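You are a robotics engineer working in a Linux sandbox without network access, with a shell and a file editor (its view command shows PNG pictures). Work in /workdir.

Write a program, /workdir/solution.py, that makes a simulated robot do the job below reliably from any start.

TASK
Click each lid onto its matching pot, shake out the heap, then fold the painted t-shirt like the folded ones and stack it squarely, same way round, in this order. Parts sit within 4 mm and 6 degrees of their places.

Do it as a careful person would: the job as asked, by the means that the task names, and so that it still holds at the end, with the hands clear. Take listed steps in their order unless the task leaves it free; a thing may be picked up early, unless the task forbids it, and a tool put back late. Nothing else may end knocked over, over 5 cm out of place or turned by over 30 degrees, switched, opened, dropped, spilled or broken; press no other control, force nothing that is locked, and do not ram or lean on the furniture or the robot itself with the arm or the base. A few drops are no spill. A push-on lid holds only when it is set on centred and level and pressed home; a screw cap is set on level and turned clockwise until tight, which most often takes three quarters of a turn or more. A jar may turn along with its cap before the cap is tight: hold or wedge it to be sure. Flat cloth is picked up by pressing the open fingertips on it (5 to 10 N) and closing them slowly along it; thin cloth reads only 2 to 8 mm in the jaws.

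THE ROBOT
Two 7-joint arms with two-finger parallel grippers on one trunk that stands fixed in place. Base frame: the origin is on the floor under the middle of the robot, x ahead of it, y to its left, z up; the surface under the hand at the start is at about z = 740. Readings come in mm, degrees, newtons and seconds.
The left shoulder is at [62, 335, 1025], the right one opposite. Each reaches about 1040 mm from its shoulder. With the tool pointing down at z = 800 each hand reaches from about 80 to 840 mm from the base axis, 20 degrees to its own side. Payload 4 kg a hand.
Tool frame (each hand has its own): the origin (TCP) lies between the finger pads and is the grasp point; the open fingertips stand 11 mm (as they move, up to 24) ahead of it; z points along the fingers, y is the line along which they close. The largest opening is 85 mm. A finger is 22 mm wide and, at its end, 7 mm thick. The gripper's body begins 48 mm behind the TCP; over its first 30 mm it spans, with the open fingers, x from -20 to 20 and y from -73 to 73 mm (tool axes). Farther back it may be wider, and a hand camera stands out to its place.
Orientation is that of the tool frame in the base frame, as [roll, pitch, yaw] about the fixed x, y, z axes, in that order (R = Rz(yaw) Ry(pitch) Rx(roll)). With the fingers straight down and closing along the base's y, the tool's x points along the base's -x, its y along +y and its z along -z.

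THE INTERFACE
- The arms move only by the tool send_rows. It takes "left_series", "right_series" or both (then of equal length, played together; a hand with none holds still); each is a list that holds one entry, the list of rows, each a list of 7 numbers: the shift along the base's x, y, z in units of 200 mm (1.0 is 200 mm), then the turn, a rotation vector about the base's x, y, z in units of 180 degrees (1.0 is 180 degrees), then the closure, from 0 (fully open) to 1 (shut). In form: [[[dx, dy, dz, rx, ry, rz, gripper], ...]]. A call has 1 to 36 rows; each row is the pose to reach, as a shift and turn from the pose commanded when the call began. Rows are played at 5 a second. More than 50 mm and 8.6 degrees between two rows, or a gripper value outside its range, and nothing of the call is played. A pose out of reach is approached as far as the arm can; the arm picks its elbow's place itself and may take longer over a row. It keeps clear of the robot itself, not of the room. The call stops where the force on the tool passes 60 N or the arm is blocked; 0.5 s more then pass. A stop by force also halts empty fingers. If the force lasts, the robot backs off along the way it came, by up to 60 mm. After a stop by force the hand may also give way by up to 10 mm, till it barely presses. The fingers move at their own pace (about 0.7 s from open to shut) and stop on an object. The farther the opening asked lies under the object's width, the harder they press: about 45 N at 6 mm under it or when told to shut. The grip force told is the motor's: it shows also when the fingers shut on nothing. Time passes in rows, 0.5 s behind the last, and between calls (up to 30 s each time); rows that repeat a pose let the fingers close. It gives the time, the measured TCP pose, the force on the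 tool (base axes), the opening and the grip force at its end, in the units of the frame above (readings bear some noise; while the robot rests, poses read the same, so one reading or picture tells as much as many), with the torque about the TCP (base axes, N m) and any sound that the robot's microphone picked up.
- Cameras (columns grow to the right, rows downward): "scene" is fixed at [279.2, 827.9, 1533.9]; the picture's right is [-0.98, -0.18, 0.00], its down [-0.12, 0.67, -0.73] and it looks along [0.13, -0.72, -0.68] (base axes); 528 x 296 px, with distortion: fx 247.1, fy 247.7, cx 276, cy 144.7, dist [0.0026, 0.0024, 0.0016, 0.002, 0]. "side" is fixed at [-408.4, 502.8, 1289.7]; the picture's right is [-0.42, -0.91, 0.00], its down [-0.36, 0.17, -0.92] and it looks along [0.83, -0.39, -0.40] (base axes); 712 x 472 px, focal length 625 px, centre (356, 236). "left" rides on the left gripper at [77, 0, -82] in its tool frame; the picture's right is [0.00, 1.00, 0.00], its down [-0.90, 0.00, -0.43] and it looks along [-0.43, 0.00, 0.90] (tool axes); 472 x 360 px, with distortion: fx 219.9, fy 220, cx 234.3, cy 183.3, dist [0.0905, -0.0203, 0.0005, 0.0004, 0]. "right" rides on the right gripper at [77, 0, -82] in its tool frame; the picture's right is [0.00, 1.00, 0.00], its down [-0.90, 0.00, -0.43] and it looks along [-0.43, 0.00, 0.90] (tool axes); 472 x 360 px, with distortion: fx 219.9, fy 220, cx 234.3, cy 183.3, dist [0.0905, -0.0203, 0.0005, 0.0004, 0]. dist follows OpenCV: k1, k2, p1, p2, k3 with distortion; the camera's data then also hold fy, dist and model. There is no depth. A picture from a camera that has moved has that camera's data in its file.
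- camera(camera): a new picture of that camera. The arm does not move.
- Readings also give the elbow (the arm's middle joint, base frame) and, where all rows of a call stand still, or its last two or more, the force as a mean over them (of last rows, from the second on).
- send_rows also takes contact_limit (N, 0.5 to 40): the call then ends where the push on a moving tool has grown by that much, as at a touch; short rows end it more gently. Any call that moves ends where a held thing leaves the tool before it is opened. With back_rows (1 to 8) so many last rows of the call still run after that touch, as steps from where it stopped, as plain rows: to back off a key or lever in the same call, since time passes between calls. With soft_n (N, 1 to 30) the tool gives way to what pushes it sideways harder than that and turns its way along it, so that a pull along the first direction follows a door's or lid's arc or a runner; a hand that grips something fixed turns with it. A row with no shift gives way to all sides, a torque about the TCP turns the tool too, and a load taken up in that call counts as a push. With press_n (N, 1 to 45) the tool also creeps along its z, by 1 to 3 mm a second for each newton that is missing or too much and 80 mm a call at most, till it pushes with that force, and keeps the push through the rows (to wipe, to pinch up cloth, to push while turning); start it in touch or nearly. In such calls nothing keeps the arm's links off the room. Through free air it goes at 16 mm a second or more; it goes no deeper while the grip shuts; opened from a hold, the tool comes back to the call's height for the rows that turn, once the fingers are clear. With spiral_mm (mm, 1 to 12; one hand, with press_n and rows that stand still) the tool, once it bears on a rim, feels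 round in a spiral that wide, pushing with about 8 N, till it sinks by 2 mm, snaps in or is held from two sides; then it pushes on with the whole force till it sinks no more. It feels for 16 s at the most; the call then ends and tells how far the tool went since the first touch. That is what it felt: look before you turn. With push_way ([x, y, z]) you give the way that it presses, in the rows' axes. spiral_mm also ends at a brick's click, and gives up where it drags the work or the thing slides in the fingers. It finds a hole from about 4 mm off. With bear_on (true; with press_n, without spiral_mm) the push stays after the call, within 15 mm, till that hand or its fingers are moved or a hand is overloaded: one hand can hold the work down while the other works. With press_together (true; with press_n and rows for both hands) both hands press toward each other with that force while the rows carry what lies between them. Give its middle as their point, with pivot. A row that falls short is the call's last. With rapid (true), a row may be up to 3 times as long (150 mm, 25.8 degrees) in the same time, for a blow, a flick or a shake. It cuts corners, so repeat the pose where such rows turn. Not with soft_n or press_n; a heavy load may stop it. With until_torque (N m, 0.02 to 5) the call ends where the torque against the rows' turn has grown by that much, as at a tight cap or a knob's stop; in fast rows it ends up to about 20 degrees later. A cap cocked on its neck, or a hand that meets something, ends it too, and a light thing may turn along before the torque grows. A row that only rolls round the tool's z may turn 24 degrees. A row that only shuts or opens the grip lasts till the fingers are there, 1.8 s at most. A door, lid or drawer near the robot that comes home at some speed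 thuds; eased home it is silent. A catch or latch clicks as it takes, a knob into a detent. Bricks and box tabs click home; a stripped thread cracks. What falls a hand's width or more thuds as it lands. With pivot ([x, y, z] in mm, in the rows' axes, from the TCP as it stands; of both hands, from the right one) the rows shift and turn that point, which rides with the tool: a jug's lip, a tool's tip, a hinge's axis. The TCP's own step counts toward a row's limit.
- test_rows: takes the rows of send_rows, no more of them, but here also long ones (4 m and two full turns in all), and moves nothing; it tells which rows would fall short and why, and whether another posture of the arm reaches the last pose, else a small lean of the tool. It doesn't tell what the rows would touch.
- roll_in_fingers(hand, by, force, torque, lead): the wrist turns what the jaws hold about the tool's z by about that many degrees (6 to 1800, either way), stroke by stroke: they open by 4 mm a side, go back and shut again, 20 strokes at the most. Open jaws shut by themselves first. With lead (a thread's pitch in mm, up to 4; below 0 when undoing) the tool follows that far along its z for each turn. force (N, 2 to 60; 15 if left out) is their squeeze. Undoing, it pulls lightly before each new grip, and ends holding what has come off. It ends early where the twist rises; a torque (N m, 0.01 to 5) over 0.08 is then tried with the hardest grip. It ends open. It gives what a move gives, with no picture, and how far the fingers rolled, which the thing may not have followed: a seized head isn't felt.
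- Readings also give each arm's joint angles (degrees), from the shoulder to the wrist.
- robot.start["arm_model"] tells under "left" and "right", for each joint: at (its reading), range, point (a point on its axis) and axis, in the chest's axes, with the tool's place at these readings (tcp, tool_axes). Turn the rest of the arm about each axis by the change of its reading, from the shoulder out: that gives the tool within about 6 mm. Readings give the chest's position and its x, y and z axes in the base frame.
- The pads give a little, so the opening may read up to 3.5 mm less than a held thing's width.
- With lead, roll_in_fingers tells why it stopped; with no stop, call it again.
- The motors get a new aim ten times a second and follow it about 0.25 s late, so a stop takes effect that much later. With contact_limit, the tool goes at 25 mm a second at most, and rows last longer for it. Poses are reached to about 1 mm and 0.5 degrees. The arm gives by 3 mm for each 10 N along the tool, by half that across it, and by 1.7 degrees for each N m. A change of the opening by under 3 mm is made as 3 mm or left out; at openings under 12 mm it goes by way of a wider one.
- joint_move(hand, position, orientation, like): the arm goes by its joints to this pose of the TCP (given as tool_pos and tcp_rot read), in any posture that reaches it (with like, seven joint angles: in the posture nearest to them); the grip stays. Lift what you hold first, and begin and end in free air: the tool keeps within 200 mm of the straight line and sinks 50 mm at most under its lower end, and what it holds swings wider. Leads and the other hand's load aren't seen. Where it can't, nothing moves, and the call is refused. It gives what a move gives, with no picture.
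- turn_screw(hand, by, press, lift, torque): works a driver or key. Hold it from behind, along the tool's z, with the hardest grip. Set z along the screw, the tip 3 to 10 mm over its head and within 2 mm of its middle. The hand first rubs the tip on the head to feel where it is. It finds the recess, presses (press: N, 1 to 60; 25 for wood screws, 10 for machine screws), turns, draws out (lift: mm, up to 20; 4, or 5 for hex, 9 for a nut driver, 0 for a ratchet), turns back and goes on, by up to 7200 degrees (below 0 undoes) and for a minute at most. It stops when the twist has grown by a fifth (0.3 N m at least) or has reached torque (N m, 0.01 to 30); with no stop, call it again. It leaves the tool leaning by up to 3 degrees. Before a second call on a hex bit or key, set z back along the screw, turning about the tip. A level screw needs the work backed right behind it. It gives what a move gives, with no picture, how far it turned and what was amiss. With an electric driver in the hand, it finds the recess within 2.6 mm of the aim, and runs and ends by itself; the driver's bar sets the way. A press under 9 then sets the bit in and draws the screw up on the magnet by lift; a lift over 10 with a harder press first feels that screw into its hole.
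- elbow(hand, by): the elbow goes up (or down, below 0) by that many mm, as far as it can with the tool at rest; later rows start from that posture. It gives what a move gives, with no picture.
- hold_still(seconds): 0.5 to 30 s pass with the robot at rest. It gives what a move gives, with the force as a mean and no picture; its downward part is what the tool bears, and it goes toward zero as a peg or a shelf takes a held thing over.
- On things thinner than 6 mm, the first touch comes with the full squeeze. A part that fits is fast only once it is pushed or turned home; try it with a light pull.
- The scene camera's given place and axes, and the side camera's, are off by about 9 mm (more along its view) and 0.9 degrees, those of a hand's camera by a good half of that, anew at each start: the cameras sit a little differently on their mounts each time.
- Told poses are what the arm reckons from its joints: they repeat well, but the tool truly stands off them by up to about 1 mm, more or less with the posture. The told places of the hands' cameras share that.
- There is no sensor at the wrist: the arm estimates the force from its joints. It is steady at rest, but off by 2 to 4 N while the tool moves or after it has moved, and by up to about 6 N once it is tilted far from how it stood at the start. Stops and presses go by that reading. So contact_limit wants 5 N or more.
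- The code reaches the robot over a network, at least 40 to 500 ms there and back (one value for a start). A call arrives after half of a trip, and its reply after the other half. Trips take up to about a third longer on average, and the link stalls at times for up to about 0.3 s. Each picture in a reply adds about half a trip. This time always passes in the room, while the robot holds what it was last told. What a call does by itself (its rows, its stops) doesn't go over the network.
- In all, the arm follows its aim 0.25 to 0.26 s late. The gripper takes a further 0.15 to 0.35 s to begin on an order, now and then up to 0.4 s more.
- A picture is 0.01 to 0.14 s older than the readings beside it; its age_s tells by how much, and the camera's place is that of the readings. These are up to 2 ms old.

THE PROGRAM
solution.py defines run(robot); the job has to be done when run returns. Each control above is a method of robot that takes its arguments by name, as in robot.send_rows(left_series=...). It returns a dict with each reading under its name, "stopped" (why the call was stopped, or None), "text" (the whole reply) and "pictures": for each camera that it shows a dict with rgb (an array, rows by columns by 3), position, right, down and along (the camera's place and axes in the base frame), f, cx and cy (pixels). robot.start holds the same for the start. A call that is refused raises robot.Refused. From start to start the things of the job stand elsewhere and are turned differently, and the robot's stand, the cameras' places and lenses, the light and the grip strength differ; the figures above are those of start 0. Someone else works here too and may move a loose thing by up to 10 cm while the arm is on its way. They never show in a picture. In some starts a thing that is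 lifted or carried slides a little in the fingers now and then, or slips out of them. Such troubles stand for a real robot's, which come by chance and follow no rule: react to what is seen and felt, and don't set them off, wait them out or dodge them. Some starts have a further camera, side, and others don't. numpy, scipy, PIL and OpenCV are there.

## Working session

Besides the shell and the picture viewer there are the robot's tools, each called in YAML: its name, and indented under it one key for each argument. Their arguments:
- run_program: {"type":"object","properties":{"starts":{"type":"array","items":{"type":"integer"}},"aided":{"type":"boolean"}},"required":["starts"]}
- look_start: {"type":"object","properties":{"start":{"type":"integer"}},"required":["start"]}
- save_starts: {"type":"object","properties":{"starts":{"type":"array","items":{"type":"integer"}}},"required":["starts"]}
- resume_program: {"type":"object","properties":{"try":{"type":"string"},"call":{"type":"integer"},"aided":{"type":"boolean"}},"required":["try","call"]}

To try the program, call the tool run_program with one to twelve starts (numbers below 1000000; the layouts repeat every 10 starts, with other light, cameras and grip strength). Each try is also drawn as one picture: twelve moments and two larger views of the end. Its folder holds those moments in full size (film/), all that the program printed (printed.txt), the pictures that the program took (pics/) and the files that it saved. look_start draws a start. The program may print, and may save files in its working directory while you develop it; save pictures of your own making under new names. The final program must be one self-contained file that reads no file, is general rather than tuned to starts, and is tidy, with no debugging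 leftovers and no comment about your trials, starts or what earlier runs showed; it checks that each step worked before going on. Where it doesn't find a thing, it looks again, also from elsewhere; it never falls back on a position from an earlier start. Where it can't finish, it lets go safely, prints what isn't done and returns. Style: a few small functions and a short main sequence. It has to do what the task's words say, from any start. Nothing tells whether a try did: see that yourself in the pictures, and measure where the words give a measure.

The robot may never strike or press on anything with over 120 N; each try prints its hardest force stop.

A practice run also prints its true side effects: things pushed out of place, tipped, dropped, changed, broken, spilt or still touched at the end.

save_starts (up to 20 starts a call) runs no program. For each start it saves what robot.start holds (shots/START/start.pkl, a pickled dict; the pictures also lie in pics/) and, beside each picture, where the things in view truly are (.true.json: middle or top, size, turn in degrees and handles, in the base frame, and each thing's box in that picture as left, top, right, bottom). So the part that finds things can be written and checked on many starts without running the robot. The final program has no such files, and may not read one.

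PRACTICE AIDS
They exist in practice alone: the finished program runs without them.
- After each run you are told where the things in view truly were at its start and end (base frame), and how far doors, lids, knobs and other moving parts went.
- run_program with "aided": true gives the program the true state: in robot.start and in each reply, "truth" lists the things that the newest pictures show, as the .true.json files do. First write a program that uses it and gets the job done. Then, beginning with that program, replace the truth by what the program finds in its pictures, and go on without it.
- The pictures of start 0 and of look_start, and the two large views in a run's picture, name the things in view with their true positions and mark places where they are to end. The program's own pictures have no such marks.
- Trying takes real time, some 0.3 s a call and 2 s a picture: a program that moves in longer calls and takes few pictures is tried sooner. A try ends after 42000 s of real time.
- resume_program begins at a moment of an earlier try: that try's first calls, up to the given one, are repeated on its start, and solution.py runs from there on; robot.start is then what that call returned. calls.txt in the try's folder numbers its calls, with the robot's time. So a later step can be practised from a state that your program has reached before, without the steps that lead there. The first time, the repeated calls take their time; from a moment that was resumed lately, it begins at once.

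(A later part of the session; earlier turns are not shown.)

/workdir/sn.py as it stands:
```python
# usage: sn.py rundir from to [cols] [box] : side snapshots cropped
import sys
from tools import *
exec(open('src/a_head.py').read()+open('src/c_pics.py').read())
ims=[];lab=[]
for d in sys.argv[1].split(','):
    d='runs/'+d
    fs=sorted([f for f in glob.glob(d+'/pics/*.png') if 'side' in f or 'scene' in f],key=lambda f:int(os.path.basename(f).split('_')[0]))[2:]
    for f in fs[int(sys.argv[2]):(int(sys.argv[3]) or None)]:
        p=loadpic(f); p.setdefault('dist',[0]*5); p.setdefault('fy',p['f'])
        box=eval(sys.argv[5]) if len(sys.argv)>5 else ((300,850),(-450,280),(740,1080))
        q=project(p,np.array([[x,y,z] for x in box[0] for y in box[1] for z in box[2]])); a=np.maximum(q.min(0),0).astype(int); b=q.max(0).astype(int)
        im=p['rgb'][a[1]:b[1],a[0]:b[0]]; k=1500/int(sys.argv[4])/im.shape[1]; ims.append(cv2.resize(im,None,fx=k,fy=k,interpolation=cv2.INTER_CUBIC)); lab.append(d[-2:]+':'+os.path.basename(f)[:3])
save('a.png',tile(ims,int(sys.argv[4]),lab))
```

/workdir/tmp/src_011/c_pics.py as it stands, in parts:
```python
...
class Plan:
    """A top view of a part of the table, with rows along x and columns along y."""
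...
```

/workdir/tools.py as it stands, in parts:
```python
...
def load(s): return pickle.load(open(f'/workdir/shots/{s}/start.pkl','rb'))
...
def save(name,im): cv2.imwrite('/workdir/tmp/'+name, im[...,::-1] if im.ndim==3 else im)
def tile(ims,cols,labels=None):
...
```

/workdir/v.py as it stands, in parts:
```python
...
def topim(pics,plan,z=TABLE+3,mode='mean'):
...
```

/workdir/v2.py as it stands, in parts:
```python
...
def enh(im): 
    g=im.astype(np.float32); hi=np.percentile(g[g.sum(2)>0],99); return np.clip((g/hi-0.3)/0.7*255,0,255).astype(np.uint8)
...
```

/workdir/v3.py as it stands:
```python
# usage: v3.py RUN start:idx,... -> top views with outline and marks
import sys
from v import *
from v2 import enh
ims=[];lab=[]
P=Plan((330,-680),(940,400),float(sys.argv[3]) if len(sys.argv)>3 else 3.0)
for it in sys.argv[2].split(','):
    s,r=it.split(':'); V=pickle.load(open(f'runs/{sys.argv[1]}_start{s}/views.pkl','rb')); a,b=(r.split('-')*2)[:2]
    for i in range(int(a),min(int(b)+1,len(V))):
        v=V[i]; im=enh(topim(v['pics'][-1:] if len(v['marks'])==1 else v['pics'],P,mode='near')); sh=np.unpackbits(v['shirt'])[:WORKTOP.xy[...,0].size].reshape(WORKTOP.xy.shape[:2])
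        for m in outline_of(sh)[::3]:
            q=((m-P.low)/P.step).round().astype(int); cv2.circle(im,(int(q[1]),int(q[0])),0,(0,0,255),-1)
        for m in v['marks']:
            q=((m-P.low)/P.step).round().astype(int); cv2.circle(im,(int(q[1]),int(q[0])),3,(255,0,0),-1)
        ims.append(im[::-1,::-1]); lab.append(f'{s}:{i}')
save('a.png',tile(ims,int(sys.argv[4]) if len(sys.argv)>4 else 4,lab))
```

```bash
cd /workdir; for s in 30 31 32 33 34 35 36 37 38 39; do echo == $s; grep -E "^(set|sits|press|deeper|trouble)" runs/012_start$s/log.txt | cut -c1-110; done
```

```text
== 30
set [ 0.8 -0.3  6.2] [-1.2, -0.5, 9.6] []
sits [-0.2 -0.1  6.4] [ 1.2 -1.4]
press 18 [ 1.6 -0.7 -4.7] [-3.5, 0.2, 17.8] []
press 30 [ 1.3 -0.3 -6. ] [-7.0, 0.1, 29.8] ['heard: snap']
sits [-0.2 -0.1  5.2] [ 1.8 -1.4]
set [0.3 0.5 5.6] [-0.3, -1.3, 9.1] []
sits [-0.1  0.1  6.5] [-2.2 -1.5]
press 18 [ 0.1  1.1 -6.4] [-3.7, 2.6, 17.0] ['heard: snap']
sits [-0.2 -0.2  5.1] [-2.3 -0.9]
set [ 0.8 -0.1  6. ] [-1.9, -1.0, 9.5] []
sits [-0.4 -0.3  5.5] [ 0.1 -2.5]
press 18 [ 0.9  0.5 -4.8] [-3.6, -1.5, 17.6] []
press 30 [ 1.6  0.1 -6. ] [-5.8, -0.7, 30.2] ['heard: snap']
sits [ 1.5 -0.2  4.4] [ 0.2 -2.5]
== 31
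set [-0.4  0.5  8.3] [-2.5, -1.2, 0.3] []
sits [-1.1 -0.5  5.3] [ 1.6 -1.4]
press 18 [ 1.3 -0.5 -5.7] [-3.3, -3.1, 19.1] []
press 30 [ 1.2 -0.6 -7. ] [-5.5, -0.9, 31.2] ['heard: snap']
sits [-1. -0.  4.] [ 2.2 -0.8]
set [-0.1  0.4  5.4] [-0.8, 0.0, 0.8] []
sits [ 0.6 -0.5  5.2] [ 1.7 -0.2]
press 18 [ 1.5  2.6 -7.4] [-5.6, 1.6, 17.4] []
press 30 [ 1.7  2.4 -8.1] [-7.8, 1.4, 30.8] ['heard: snap']
sits [ 1.6 -0.6  3.8] [ 2.2 -0.5]
set [-0.1 -0.1  4.3] [-0.7, 0.3, 2.7] []
sits [-0.7 -0.1  5.8] [2.  0.1]
press 18 [ 0.1  0.7 -7.2] [-3.9, -1.0, 16.6] ['heard: snap']
sits [-0.3  0.2  4.6] [ 1.4 -0.2]
== 32
set [-0.3 -0.9  5.9] [-1.4, -4.6, 6.5] []
sits [-0.1 -0.3  5.5] [ 2.3 -1.3]
press 18 [ 0.4  0.5 -5.8] [-5.0, -3.4, 17.0] ['heard: snap']
sits [ 0.7 -0.4  5.1] [ 2.1 -1.7]
set [ 0.7 -0.8  4.9] [-1.4, -3.1, 9.0] []
sits [ 0.4 -1.   4.6] [ 4. -2.]
press 18 [-0.3  1.6 -6. ] [0.4, -3.9, 18.1] ['heard: snap']
sits [ 0.2 -0.2  3.5] [ 4.9 -2.5]
set [-0.1 -1.2  4.7] [-2.9, -5.1, 11.1] []
sits [ 0.1 -1.   5.8] [ 3.1 -1.3]
press 18 [-0.2  1.1 -6.1] [-4.5, -4.4, 19.3] ['heard: snap']
sits [ 0.2 -0.6  4.5] [ 3.4 -2. ]
== 33
set [0.1 0.1 5.9] [0.0, -1.0, 2.1] []
sits [-1.2 -0.3  4.9] [ 1.6 -1.2]
press 18 [ 0.8  1.2 -5.7] [-5.2, 1.8, 17.5] []
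press 30 [ 1.3  0.7 -6.3] [-6.5, -0.3, 31.4] ['heard: snap']
sits [ 0.1 -0.6  3.4] [ 1.2 -1.8]
set [ 0.3 -0.9  5.1] [-1.9, -0.4, 10.7] []
sits [ 0.1 -0.8  6.1] [ 0.3 -0.7]
press 18 [ 0.1  0.5 -5.1] [-3.7, -0.1, 17.4] []
press 30 [-0.3  0.8 -6.3] [-5.5, -0.2, 30.2] ['heard: snap']
sits [ 0.2 -0.3  4.6] [ 0.2 -1.5]
set [ 0.1 -0.4  5.8] [-2.5, -0.3, 9.8] []
sits [-0.6 -0.4  5.4] [ 0.3 -1.2]
press 18 [ 0.5  0.6 -4.9] [-3.5, -2.2, 17.4] []
press 30 [ 0.3  0.8 -6.1] [-5.7, -2.0, 30.4] ['heard: snap']
sits [-0.1 -0.4  4.3] [ 1.2 -0.8]
== 34
set [ 0.4 -0.3  4.7] [-2.2, -2.3, 10.2] []
sits [ 0.3 -0.4  6.5] [ 2.4 -1.8]
press 18 [-0.  -0.1 -6.8] [-7.1, 0.4, 18.5] ['heard: snap']
sits [ 0.3 -0.5  5. ] [ 2.4 -1.2]
set [0.6 1.  5. ] [-2.7, 1.4, 12.1] []
sits [ 0.4 -0.7  6.6] [-1.4 -1.6]
press 18 [ 0.5  2.4 -7.2] [-3.9, 3.0, 17.6] []
press 30 [ 0.8  2.3 -8. ] [-3.4, 1.6, 29.4] ['heard: snap']
sits [ 0.9 -1.3  4.8] [-1.2 -1.7]
set [ 0.9 -0.7  9.7] [-2.1, -2.1, 9.4] []
sits [-0.1 -0.7  6.6] [ 2.6 -1.9]
press 18 [ 0.5  0.4 -5.9] [-5.1, -0.7, 18.0] []
press 30 [ 0.4  0.8 -6.9] [-6.6, -0.1, 30.9] ['heard: snap']
sits [ 0.6 -0.6  5.5] [ 2.8 -1.3]
== 35
set [0.6 0.4 4.9] [3.5, 1.0, 7.4] []
sits [1.8 0.3 9.1] [-1.3  0.8]
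press 18 [-1.1 -0.5 -8.5] [-2.4, -0.9, 18.5] ['heard: snap']
sits [ 1.4 -0.2  7.2] [0.3 1.7]
set [0.6 0.8 7.4] [0.8, 1.1, 9.4] []
sits [ 0.9 -0.5  6.9] [-0.1  5. ]
press 18 [ 2.7 -0.  -5.8] [0.2, -1.6, 17.2] []
press 30 [ 3.2  0.3 -6.5] [-2.9, -2.1, 31.1] []
press 45 [ 3.4  0.6 -6.8] [-6.0, -3.6, 45.8] ['heard: snap']
sits [ 0.9 -0.   5.8] [-2.2  4.3]
set [0.8 0.2 5.5] [0.2, 2.6, 8.4] []
sits [ 1.3 -0.5  8. ] [-2.2  1.6]
press 18 [-0.6  0.3 -8.2] [-3.5, -1.2, 18.3] ['heard: snap']
sits [ 1.1 -0.3  6.6] [0.6 1.8]
== 36
set [-0.6 -0.2  3.8] [-5.4, 2.4, 7.9] ['heard: snap']
sits [-0.1 -0.4  5.1] [2.2 1. ]
sits [-0.1 -0.4  5.1] [2.2 1. ]
set [ 0.6 -0.3  5.4] [-3.1, -0.5, 10.0] []
sits [-0.3  0.7  5.5] [ 0.3 -0.1]
press 18 [ 0.6 -0.5 -4.8] [-6.1, -1.8, 19.4] []
press 30 [ 0.3 -0.4 -5.8] [-8.8, 0.8, 29.9] ['heard: snap']
sits [0.5 0.2 4.2] [ 0.4 -0.7]
set [-0.6  0.3  4.7] [-4.1, 2.0, 8.5] []
sits [0.1 0.2 5.8] [ 2.6 -0. ]
press 18 [ 0.5 -0.4 -4.7] [-7.0, 0.9, 17.3] []
press 30 [ 0.6 -0.3 -6. ] [-10.3, 0.3, 30.3] ['heard: snap']
sits [0.6 0.4 4.6] [2.7 0. ]
== 37
set [-0.1 -0.6  9.1] [-1.3, -3.1, 7.2] []
sits [-0.3  0.8  5.5] [ 1.4 -0.8]
press 18 [-0.6 -1.2 -6.7] [-2.2, -3.3, 17.6] ['heard: snap']
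sits [0.2 1.1 4.3] [ 1.  -1.5]
set [0.1 0.1 1.7] [0.3, -2.7, 10.4] []
sits [0.5 0.6 6.1] [1.2 2.3]
press 18 [-0.4 -0.2 -6.6] [-3.6, -0.4, 17.4] ['heard: snap']
sits [0.6 0.3 4.1] [0.6 1.5]
set [-0.4 -0.1  6.9] [0.3, -2.2, 1.8] []
sits [-0.8  0.2  5.9] [3.2 0.2]
press 18 [ 1.4 -0.1 -6. ] [-3.1, -1.5, 16.1] []
press 30 [ 1.5 -0.4 -7.1] [-5.8, -0.9, 29.2] ['heard: snap']
sits [-0.1  0.2  3.7] [ 2.5 -0.2]
== 38
set [ 0.4 -0.1  6. ] [0.1, 1.5, 3.9] []
sits [ 0.2 -0.8  7. ] [ 0.9 -1. ]
press 18 [ 1.1  2.3 -6.5] [-5.1, 0.5, 17.8] []
press 30 [ 1.6  2.6 -6.8] [-7.7, -1.7, 29.6] []
press 45 [ 2.3  2.9 -6.9] [-10.9, -2.9, 43.1] []
deeper [ 3.1  3.  -7.1] [-11.2, -3.2, 46.1] []
deeper [ 3.6  3.1 -7.1] [-11.4, -3.4, 49.0] []
sits [ 3.8 -0.3  7. ] [ 1.2 -1.4]
trouble the lid is not in the fingers
== 39
trouble the lid is not in the fingers
set [-0.3  0.3 13.8] [-1.1, 0.3, 8.4] []
sits [-1.  -0.8  6.2] [-3.1 -0.4]
press 18 [ 0.2  0.4 -5.5] [-1.5, 2.2, 17.5] []
press 30 [-0.   0.5 -6.5] [-4.0, 1.6, 28.8] ['heard: snap']
sits [-1.1 -0.7  4.9] [-0.2 -0.9]
set [ 0.7 -0.1  5.6] [-0.1, 0.7, 9.8] []
sits [-0.2  0.3  6.1] [ 0.3 -2.1]
press 18 [-0.2 -0.4 -6.1] [-4.0, 0.8, 16.7] ['heard: snap']
sits [-0.3  0.1  4.5] [-0.2 -1.7]
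set [ 0.1 -0.2  6.9] [-0.1, -1.4, 2.1] []
sits [-0.8  0.5  5.4] [-1.2 -1.2]
press 18 [ 0.4 -0.9 -5.3] [-3.5, -1.0, 18.1] ['heard: snap']
sits [-0.8  0.2  4. ] [ 0.7 -0.8]
```

```bash
cd /workdir; cat tools.py | head -60; sed -n 60,90p runs/012_start38/log.txt | cut -c1-150; ls runs/012_start38/pics | grep png | tr '\n' ' '
```

```text
import pickle, json, numpy as np, cv2, glob, os
def load(s): return pickle.load(open(f'/workdir/shots/{s}/start.pkl','rb'))
def truth(s):
    out={}
    f=f'/workdir/shots/{s}/pics/000_scene.true.json'
    return json.load(open(f))['things']
def save(name,im): cv2.imwrite('/workdir/tmp/'+name, im[...,::-1] if im.ndim==3 else im)
def tile(ims,cols,labels=None):
    h=max(i.shape[0] for i in ims); w=max(i.shape[1] for i in ims)
    rows=(len(ims)+cols-1)//cols
    o=np.zeros((rows*h,cols*w,3),np.uint8)
    for k,i in enumerate(ims):
        if i.ndim==2: i=np.dstack([i]*3)
        i=np.ascontiguousarray(i).copy()
        if labels: cv2.putText(i,str(labels[k]),(4,16),0,0.55,(255,0,255),2)
        o[k//cols*h:k//cols*h+i.shape[0],k%cols*w:k%cols*w+i.shape[1]]=i
    return o
from base import *
def loadpic(f):
    p=json.load(open(f[:-4]+'.json')); p={k:(np.array(v) if isinstance(v,list) else v) for k,v in p.items()}
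    p['rgb']=cv2.imread(f)[...,::-1].copy(); return p
def grid(im,x0,x1,y0,y1,res,step=100):
    im=np.ascontiguousarray(im).copy()
    for x in range(int(np.ceil(x0/step))*step,int(x1),step):
        r=int((x1-x)/res); cv2.line(im,(0,r),(8,r),(0,0,255),1); cv2.putText(im,str(x),(9,r+4),0,0.35,(0,0,255),1)
        for y in range(int(np.ceil(y0/step))*step,int(y1),step): cv2.drawMarker(im,(int((y1-y)/res),r),(0,0,255),0,4)
    for y in range(int(np.ceil(y0/step))*step,int(y1),step):
        c=int((y1-y)/res); cv2.putText(im,str(y),(c-12,im.shape[0]-4),0,0.35,(0,0,255),1)
    return im
located red False 0 True [550.4 512.9 789.7] [ 3.3 -0.1  0.3] [0.2 4.2] [0.2 4.3]
elbow left -176 [363.9, 156.9, 1260.1] [556.0, 437.0, 906.0, 60.0, -12.0, 20.0, 85.0] [31.2, 55.3, 66.4, 78.1, -26.4, 77.1, -29.9]
raised [340.9, 295.0, 1335.8] 194.3
still red False [49.1  1.6  0.5]
trouble the lid is not in the fingers
elbow left 105 [296.8, 519.9, 1316.0] [551.0, 510.0, 821.0, 0.0, 0.0, 4.0, 85.0] [-37.6, 46.7, -33.3, 89.2, 34.7, 53.2, -8.7]
elbow left 96 [316.0, 613.0, 1202.2] [558.0, 589.0, 912.0, -60.0, -12.0, -20.0, 85.0] [-46.8, 65.8, -53.7, 39.9, 31.0, 104.6, 73.8]
elbow left -9 [403.0, 420.1, 1250.9] [573.0, 512.0, 935.0, 0.0, -25.0, 0.0, 85.0] [-13.8, 57.3, 7.2, 39.1, 1.9, 107.1, 19.0]
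elbow left -170 [364.0, 163.0, 1264.0] [558.0, 435.0, 912.0, 60.0, -12.0, 20.0, 85.0] [30.3, 54.6, 65.2, 76.5, -25.4, 78.3, -30.8]
raised [343.0, 272.8, 1331.0] 216.8
elbow left 70 [326.1, 589.1, 1223.9] [559.0, 590.0, 912.0, -60.0, -12.0, -20.0, 85.0] [-43.2, 62.3, -36.3, 39.5, 17.1, 102.6, 79.9]
elbow left -46 [414.0, 383.9, 1246.0] [572.0, 512.0, 935.0, 0.0, -25.0, 0.0, 85.0] [-7.8, 57.9, 26.8, 40.6, -11.8, 107.1, 25.9]
elbow left -168 [361.9, 164.8, 1266.0] [559.0, 436.0, 913.0, 60.0, -12.0, 20.0, 85.0] [30.2, 54.2, 64.6, 76.7, -24.7, 77.9, -31.3]
raised [342.9, 274.9, 1331.9] 232.7
elbow left 172 [149.9, 635.1, 1301.0] [504.0, 592.0, 1074.0, -80.0, 9.0, -14.0, 85.0] [-71.5, 49.9, -82.5, 63.0, 35.5, 94.0, 84.9]
raised [190.0, 499.8, 1386.9] 241.2
elbow left -104 [289.1, 282.1, 1375.0] [547.0, 484.0, 1087.0, -0.0, -1.0, 6.0, 85.0] [13.8, 33.0, 54.5, 64.7, -20.7, 91.7, 34.2]
elbow left -140 [357.9, 150.9, 1261.9] [598.0, 383.0, 1052.0, 80.0, -10.0, 25.0, 85.0] [32.8, 54.8, 78.6, 52.1, -27.6, 102.2, -54.0]
raised [334.1, 262.1, 1335.8] 253.9
elbow left 63 [328.9, 581.9, 1227.9] [559.0, 589.0, 913.0, -60.0, -12.0, -20.0, 85.0] [-42.1, 61.5, -32.2, 39.6, 13.9, 102.3, 81.4]
elbow left -41 [412.1, 389.0, 1248.1] [572.0, 512.0, 934.0, 0.0, -24.0, 0.0, 85.0] [-8.5, 57.6, 24.0, 40.7, -9.8, 106.5, 24.8]
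elbow left -160 [361.2, 174.0, 1274.2] [559.0, 437.0, 913.0, 60.0, -12.0, 20.0, 85.0] [28.9, 53.0, 61.7, 76.2, -22.7, 77.6, -32.7]
raised [340.9, 301.9, 1337.1] 271.2
elbow left 170 [148.9, 632.1, 1304.9] [504.0, 592.0, 1074.0, -80.0, 9.0, -14.0, 85.0] [-71.6, 49.2, -81.3, 63.3, 34.3, 93.3, 85.8]
raised [193.0, 494.0, 1389.1] 279.8
elbow left -115 [295.9, 272.8, 1369.0] [547.0, 483.0, 1087.0, 0.0, -1.0, 6.0, 85.0] [15.6, 34.4, 59.5, 64.8, -24.0, 92.8, 36.3]
elbow left -146 [364.1, 145.1, 1249.0] [598.0, 383.0, 1053.0, 80.0, -10.0, 25.0, 85.0] [33.1, 56.9, 84.1, 51.9, -31.9, 103.9, -51.2]
raised [335.8, 259.9, 1335.2] 292.7
elbow left 60 [332.0, 578.9, 1228.1] [559.0, 589.0, 913.0, -60.0, -12.0, -20.0, 85.0] [-41.6, 61.6, -30.8, 39.1, 13.0, 102.6, 82.0]
elbow left -44 [412.9, 386.0, 1247.0] [572.0, 512.0, 934.0, 0.0, -24.0, 0.0, 85.0] [-8.0, 57.7, 25.7, 40.8, -10.9, 106.7, 25.5]
elbow left -165 [363.1, 168.0, 1267.9] [559.0, 436.0, 913.0, 60.0, -12.0, 20.0, 85.0] [29.6, 53.9, 63.3, 76.3, -23.8, 77.9, -32.0]
000_left.png 000_right.png 000_scene.png 000_side.png 007_left.png 011_left.png 015_left.png 018_left.png 023_left.png 028_right.png 032_right.png 040_left.png 044_left.png 048_left.png 053_left.png 057_left.png 060_left.png 066_left.png 073_left.png 081_left.png 084_left.png 088_left.png 105_left.png 108_left.png 112_left.png 116_left.png 123_left.png 127_left.png 130_left.png 133_left.png 138_left.png 144_left.png 147_left.png 150_left.png 155_left.png 158_left.png 162_left.png 166_left.png 171_left.png 174_left.png 179_left.png 182_left.png 186_left.png 190_left.png 195_left.png 198_left.png 203_left.png 206_left.png 209_left.png 214_left.png 218_left.png 221_left.png 226_right.png 229_left.png 231_right.png 235_right.png 241_side.png 246_side.png 248_side.png 251_left.png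 256_side.png 260_side.png 262_side.png 267_left.png 269_right.png 273_side.png 278_side.png 280_side.png 284_left.png 286_right.png 291_side.png 295_side.png 297_side.png 302_left.png 304_right.png 308_side.png 313_side.png 315_side.png 319_left.png 321_right.png 327_side.png 331_side.png 333_side.png 337_left.png 339_right.png 344_side.png 348_side.png 350_side.png 355_left.png 357_right.png 361_side.png 365_side.png 368_side.png 372_left.png 374_right.png 378_side.png 382_side.png 385_side.png 
```

```bash
cd /workdir; python3 -c "
from tools import *
n=[123,138,144,147,150,166,171,174]
ims=[cv2.imread(f'runs/012_start38/pics/{k:03d}_left.png')[...,::-1] for k in n]
save('a.png',tile(ims,4,n))"
```

```text
(no output)
```

View /workdir/tmp/a.png

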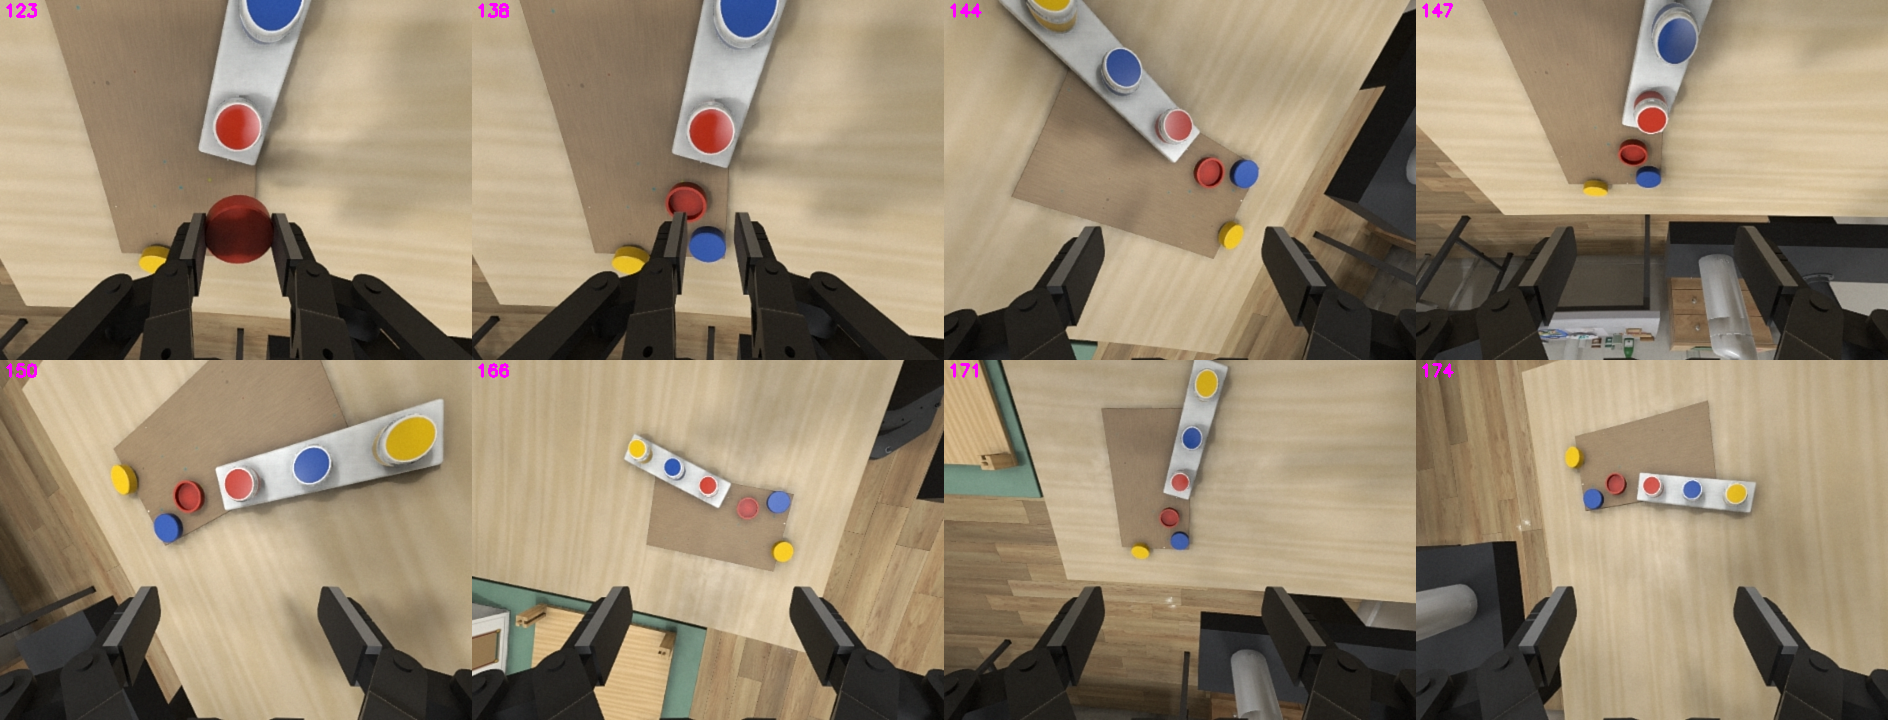

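```bash
cd /workdir; python3 v2.py 012 31,33,34,39; grep -E "^(variant|fold|packet|flat|lifted|carried)" runs/012_start3[1349]/log.txt | cut -c 14-250
```

```text
t31/log.txt:variant 5
t31/log.txt:flat? 7.0 [ 843. -112.] -10 357.0 -18
t31/log.txt:flat? 3.1 [783.  20.] 0 442.0 -1
t31/log.txt:packet 523.5 [ 448. -346.] 18.4 179 215 769.5
t31/log.txt:fold 558.2 [[-11, -9, -7, -2, 0, 0, 0, -3, -3, -3, -4, -4, -4, -4, -4, -2, -3, -3]] 6 449
t31/log.txt:fold 593.2 [[-1, -2, -2, 0, 0, -1, -1, -2, -2, -2, -5, -6, -6, -7, -5, -10, -10, -8], [3, 2, -1, 1, -1, -2, -5, -5, -3, -3, -4, -4, -5, -3, -3, -3, -4, -2]] -4 439
t31/log.txt:lifted [4.5, 3.8]
t31/log.txt:carried [3.8, 3.8]
t33/log.txt:variant 5
t33/log.txt:flat? 6.7 [849. -67.] -8 350.0 -11
t33/log.txt:flat? 3.2 [784.  29.] 0 445.0 1
t33/log.txt:packet 519.7 [ 462. -334.] -4.8 173 210 778.4
t33/log.txt:fold 550.3 [[-12, -11, -9, -6, 2, 0, 0, 0, -2, -2, -4, -4, -7, -6, -6, -8, -10, -10]] 6 449
t33/log.txt:fold 581.0 [[5, 11, 14, 16, 19, 15, 13, 13, 11, 8, 9, 7, 5, 5, 5, 5, 3, 3], [8, 8, 6, 6, 7, 7, 5, 3, 5, 3, 6, 6, 7, 7, 10, 10, 11, 11]] 1 442
t33/log.txt:lifted [3.5, 4.9]
t33/log.txt:carried [3.5, 4.9]
t33/log.txt:packet 624.3 [ 464. -340.] 0.0 192 204 808.5
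t34/log.txt:variant 1
t34/log.txt:flat? 7.9 [849. -79.] -4 358.0 -16
t34/log.txt:flat? 3.0 [778. -16.] -3 444.0 -4
t34/log.txt:packet 541.3 [ 419. -374.] -8.1 176 214 774.6
t34/log.txt:fold 570.7 [[-16, -14, -10, -9, 3, 4, 5, 3, 3, 2, 2, 1, 0, 1, 5, 3, 2, 2]] 4 448
t34/log.txt:fold 602.6 [[-9, -5, -1, 4, 7, 6, 4, 2, 0, -5, -7, -9, -10, -10, -10, -12, -12, -14], [5, 5, 5, 4, 7, 7, 6, 6, 5, 5, 6, 5, 6, 7, 8, 9, 9, 9]] -5 441
t34/log.txt:lifted [4.0, 4.3]
t34/log.txt:carried [4.0, 4.3]
t39/log.txt:variant 0
t39/log.txt:flat? 7.2 [ 831. -106.] -8 359.0 -28
t39/log.txt:flat? 2.9 [784.  -2.] 0 447.0 -2
t39/log.txt:packet 533.6 [ 388. -311.] -5.4 174 213 777.4
t39/log.txt:fold 564.0 [[-3, -4, -5, -6, -2, -3, -3, -4, -5, -4, -4, -5, -5, -5, -5, -3, -2, -2]] 7 454
t39/log.txt:fold 593.2 [[-9, -10, -9, -9, -5, -6, -7, -8, -9, -10, -11, -9, -10, -11, -9, -10, -11, -9], [-5, -6, -5, -5, -2, -2, -1, -2, 0, -1, 0, 2, 2, 1, 2, 1, 0, -3]] -1 448
t39/log.txt:lifted [4.4, 4.7]
t39/log.txt:carried [4.4, 4.7]
t39/log.txt:packet 632.4 [ 392. -305.] -5.1 216 212 801.2
```

View /workdir/tmp/a.png

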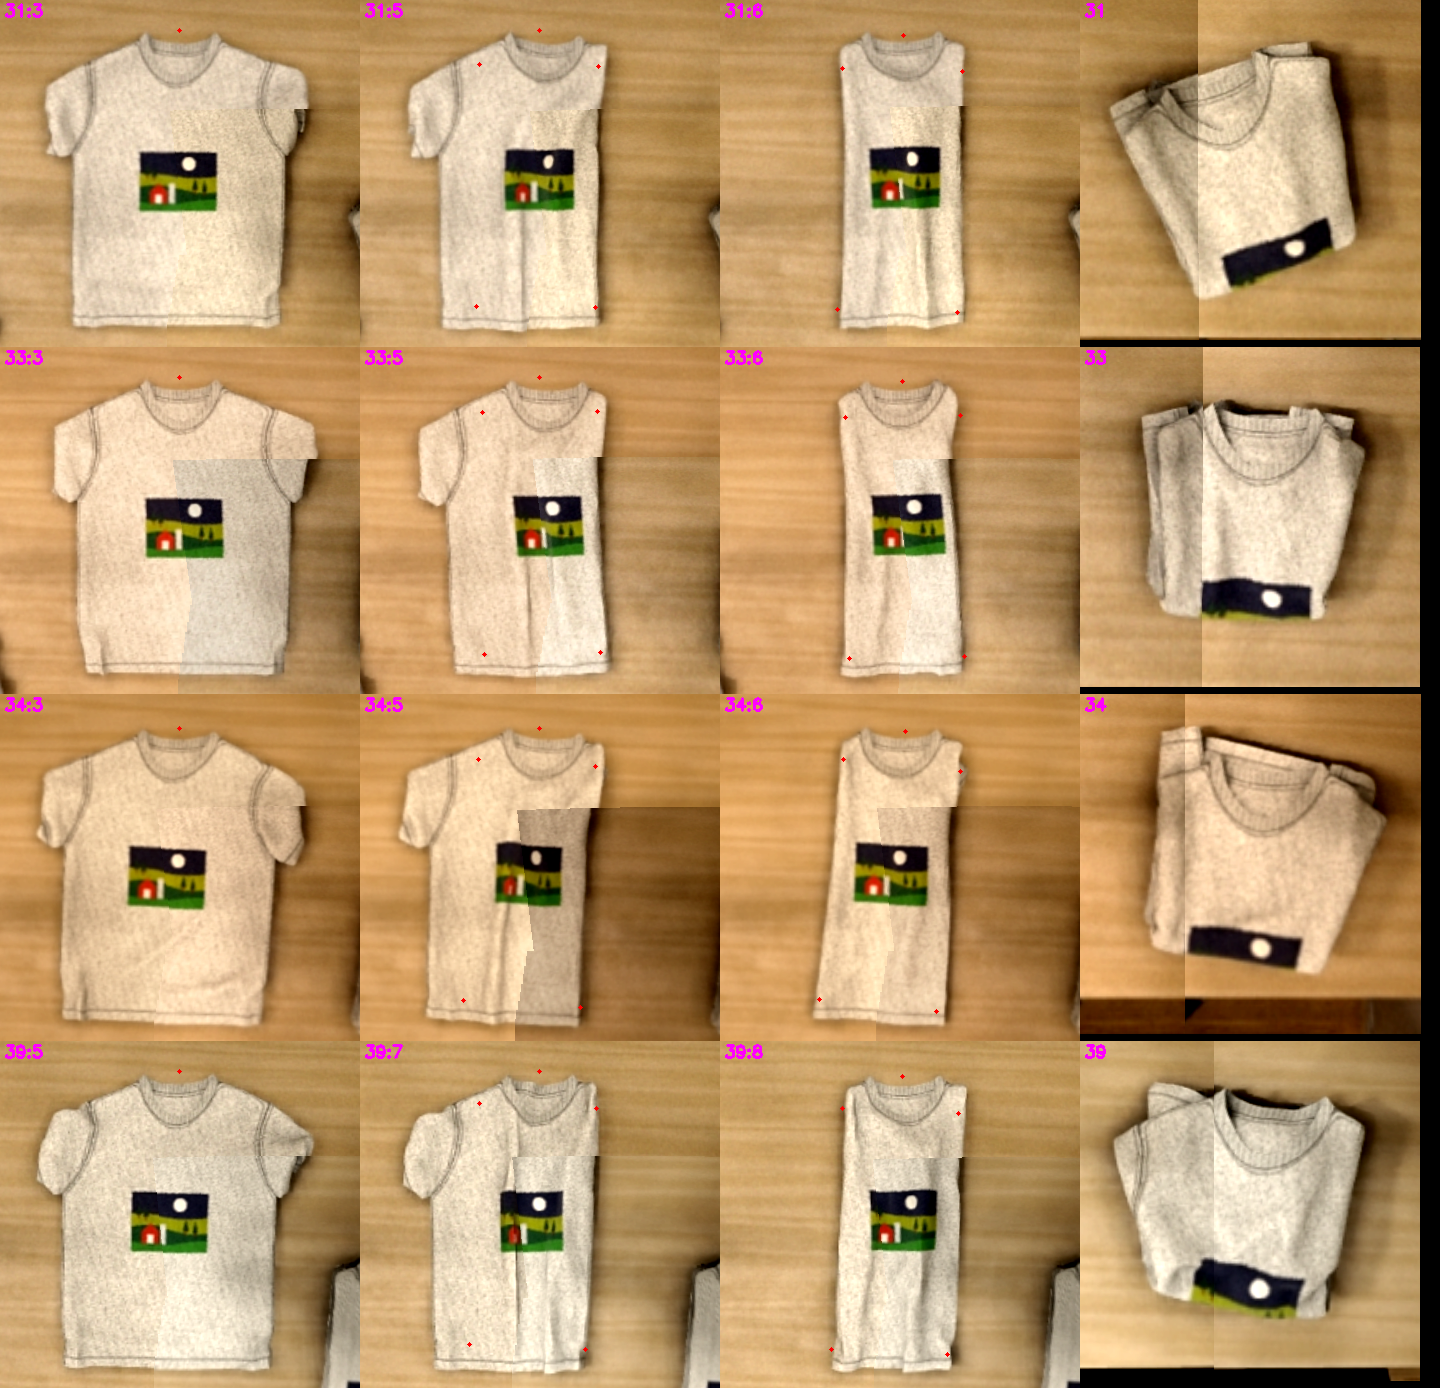

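```bash
cd /workdir; python3 sn.py 012_start34,012_start33 -10 0 5; tail -75 runs/012_start34/calls.txt | cut -c1-110 | tr '\n' ';'
```

```text
259 489.6 s send_rows;260 493.0 s send_rows;261 494.3 s hold_still;262 494.6 s camera;263 496.1 s hold_still;264 496.4 s camera;265 499.6 s send_rows;266 501.1 s send_rows;267 509.7 s send_rows;268 510.0 s camera;269 513.0 s send_rows;270 516.4 s send_rows;271 516.8 s camera;272 522.7 s send_rows;273 523.0 s camera;274 526.4 s send_rows;275 528.7 s send_rows;276 530.1 s hold_still;277 530.4 s camera;278 531.9 s hold_still;279 532.3 s camera;280 535.3 s send_rows;281 537.4 s send_rows;282 538.8 s hold_still;283 539.1 s camera;284 541.3 s send_rows;285 542.7 s hold_still;286 543.1 s camera;287 547.7 s send_rows;288 549.1 s send_rows;289 556.9 s send_rows;290 557.3 s camera;291 560.5 s send_rows;292 560.9 s camera;293 564.9 s send_rows;294 565.2 s camera;295 568.2 s send_rows;296 570.7 s send_rows;297 572.1 s hold_still;298 572.4 s camera;299 574.0 s hold_still;300 574.3 s camera;301 577.8 s send_rows;302 579.4 s send_rows;303 587.9 s send_rows;304 588.2 s camera;305 591.3 s send_rows;306 591.7 s camera;307 595.6 s send_rows;308 595.9 s camera;309 599.7 s send_rows;310 602.6 s send_rows;311 603.9 s hold_still;312 604.3 s camera;313 605.8 s hold_still;314 606.2 s camera;315 609.9 s send_rows;316 611.3 s send_rows;317 615.4 s send_rows;318 615.7 s camera;319 619.2 s send_rows;320 619.5 s camera;321 623.5 s send_rows;322 623.9 s camera;323 628.7 s send_rows;324 629.0 s camera;325 632.9 s send_rows;326 637.5 s send_rows;327 640.4 s send_rows;328 641.7 s hold_still;329 642.2 s camera;330 645.0 s elbow;331 646.9 s send_rows;332 648.2 s hold_still;333 648.5 s camera;
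```

View /workdir/tmp/a.png

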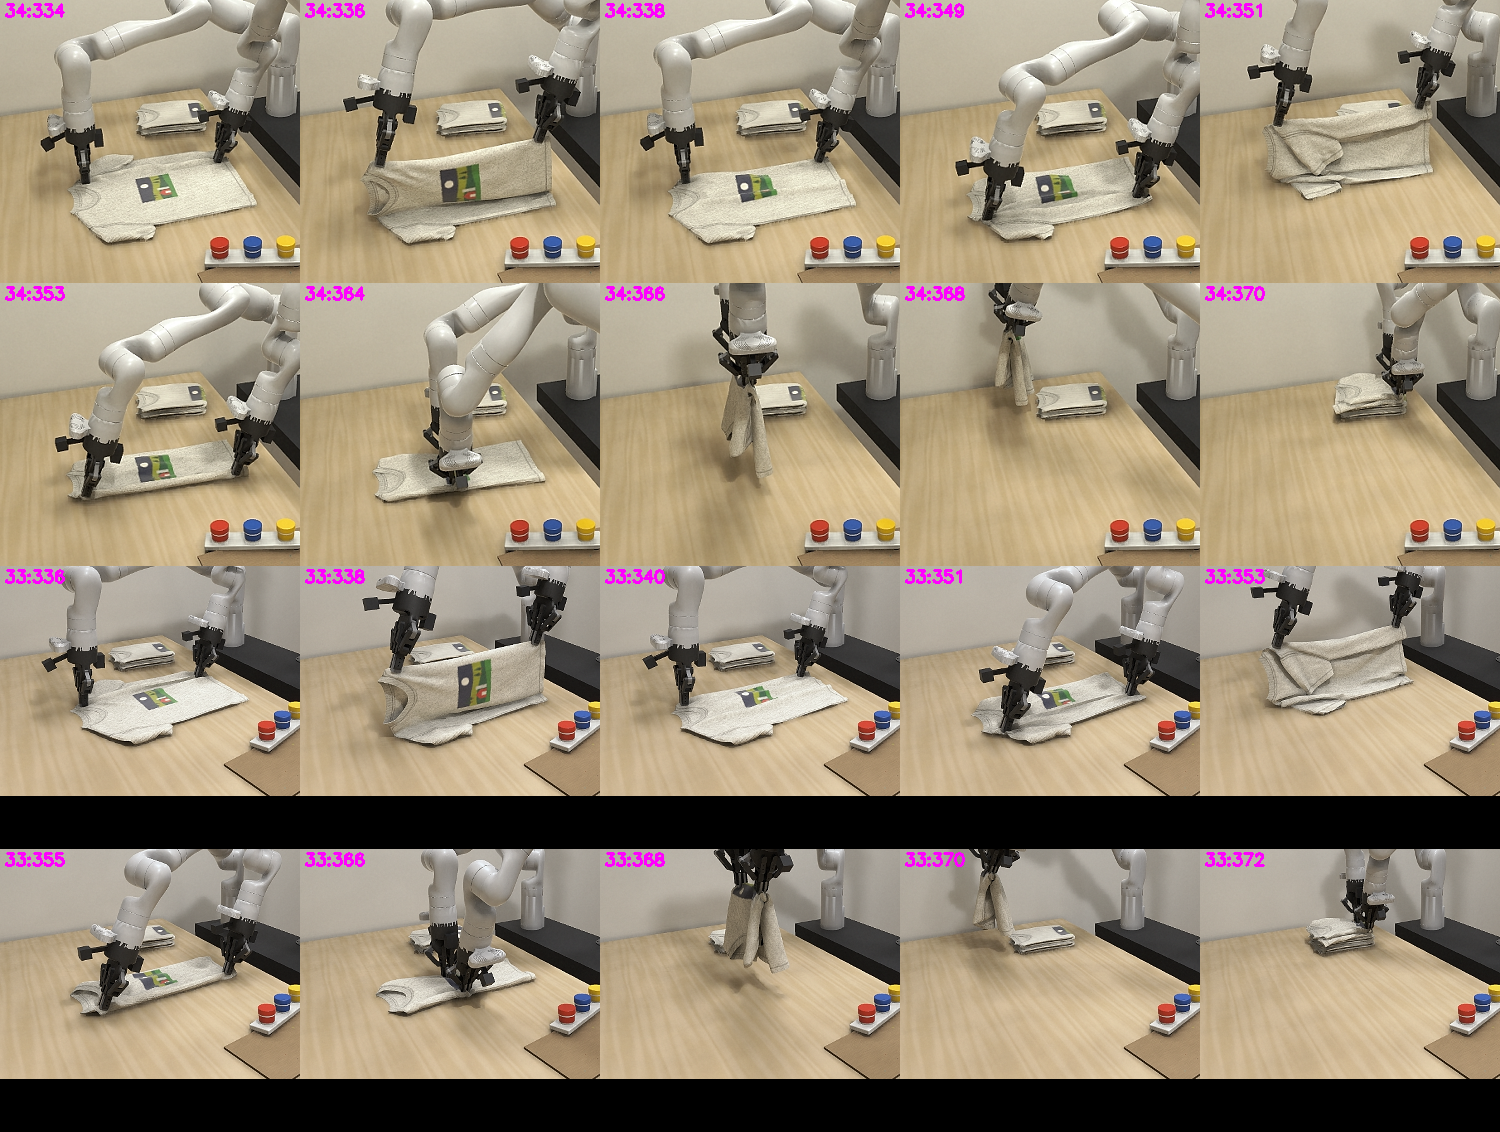

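```bash
cd /workdir; python3 - <<'E'
import pickle
for s in (30,31,32,33,34,35,36,38,39):
    V=pickle.load(open(f'runs/012_start{s}/views.pkl','rb')); print(s,[len(v['marks']) for v in V])
E
python3 v3.py 012 30:0-3,32:0-3,36:0-3,38:0-3,39:0-3,31:0-2,35:1 2.8 4
```

```text
30 [1, 1, 2, 1, 1]
31 [1, 1, 2, 1, 1, 5, 5]
32 [1, 1, 2, 2, 2, 2, 1, 1, 5, 5]
33 [1, 1, 2, 1, 1, 5, 5, 1]
34 [1, 1, 2, 1, 1, 5, 5]
35 [1, 1]
36 [1, 1, 2, 2, 1, 1, 2, 2, 2, 2]
38 [1, 1, 2, 2, 2, 2, 2, 2, 2]
39 [1, 1, 1, 1, 2, 1, 1, 5, 5, 1]
```

View /workdir/tmp/a.png

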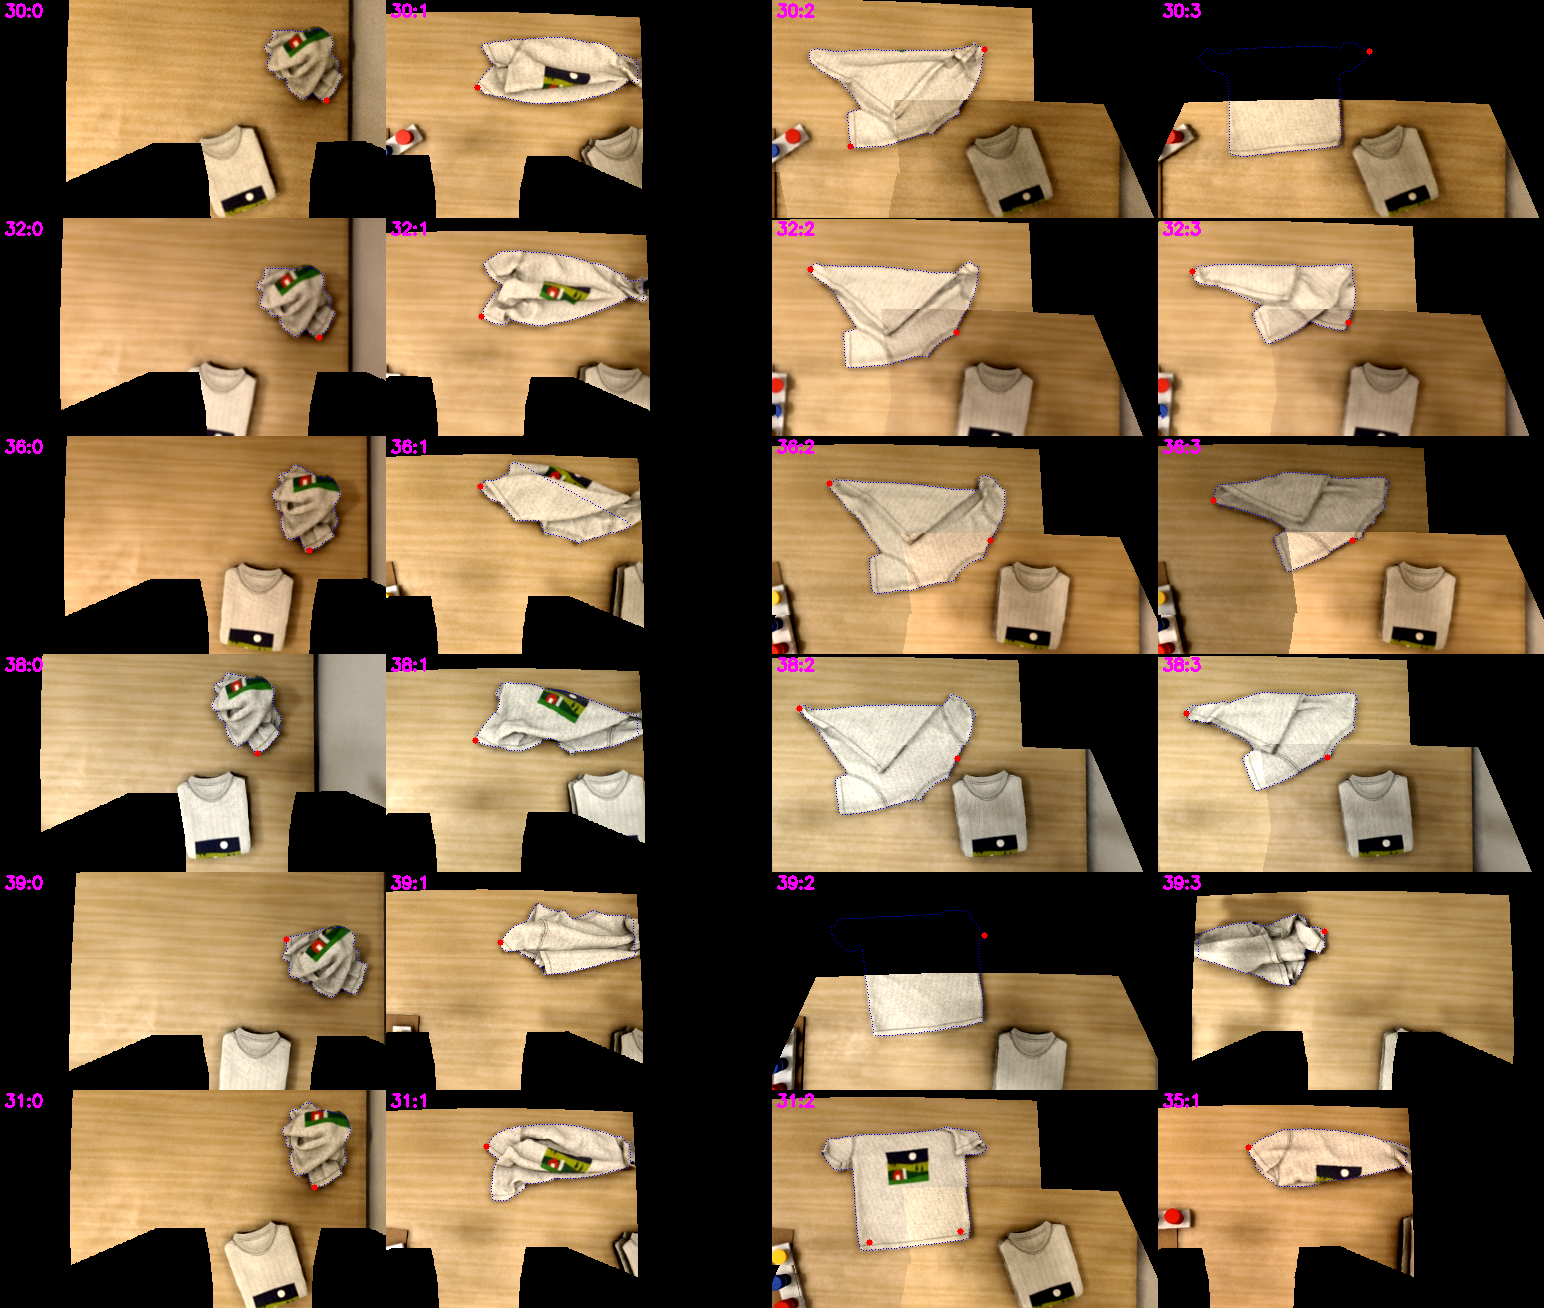

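```bash
cd /workdir; grep -E "^(view|flat)" runs/012_start30/log.txt runs/012_start32/log.txt runs/012_start39/log.txt | cut -c 14-200; python3 - <<'E'
from v import *
from v2 import enh
ims=[];lab=[]
P=Plan((330,-480),(940,400),1.8)
for s,i in ((30,2),(30,3),(31,2),(32,4),(32,5),(39,2)):
    V=pickle.load(open(f'runs/012_start{s}/views.pkl','rb')); v=V[i]
    ims.append(enh(topim(v['pics'],P,mode='near'))[::-1,::-1]); lab.append(f'{s}:{i}')
save('a.png',tile(ims,3,lab))
E
```

```text
t30/log.txt:view 348.8 hem inf None True 31993.75
t30/log.txt:view 420.7 hem 8.9 (array([974., 119.]), 13) False 92000.0
t30/log.txt:view 456.3 hem 2.1 (array([946.,  80.]), 6) False 101943.75
t32/log.txt:view 373.8 hem inf None True 30893.75
t32/log.txt:view 449.1 hem 9.9 (array([968., 121.]), 12) False 91556.25
t32/log.txt:view 486.3 hem inf None False 63525.0
t32/log.txt:view 522.2 hem inf None False 57106.25
t32/log.txt:view 555.9 hem 3.6 (array([907.,  42.]), -17) True 101018.75
t32/log.txt:flat? 8.1 [490. 226.] 153 58.0 91
t32/log.txt:view 588.3 hem 2.6 (array([769.,  91.]), 2) True 141175.0
t32/log.txt:flat? 3.3 [784.  70.] 0 450.0 -1
t39/log.txt:view 368.5 hem inf None True 32068.75
t39/log.txt:view 432.4 hem 2.6 (array([926.,  13.]), 7) False 112268.75
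t39/log.txt:view 492.2 hem 2.6 (array([946.,  10.]), -7) True 103850.0
t39/log.txt:flat? 7.2 [ 831. -106.] -8 359.0 -28
t39/log.txt:view 523.4 hem 2.0 (array([772.,  13.]), 0) True 143031.25
t39/log.txt:flat? 2.9 [784.  -2.] 0 447.0 -2
```

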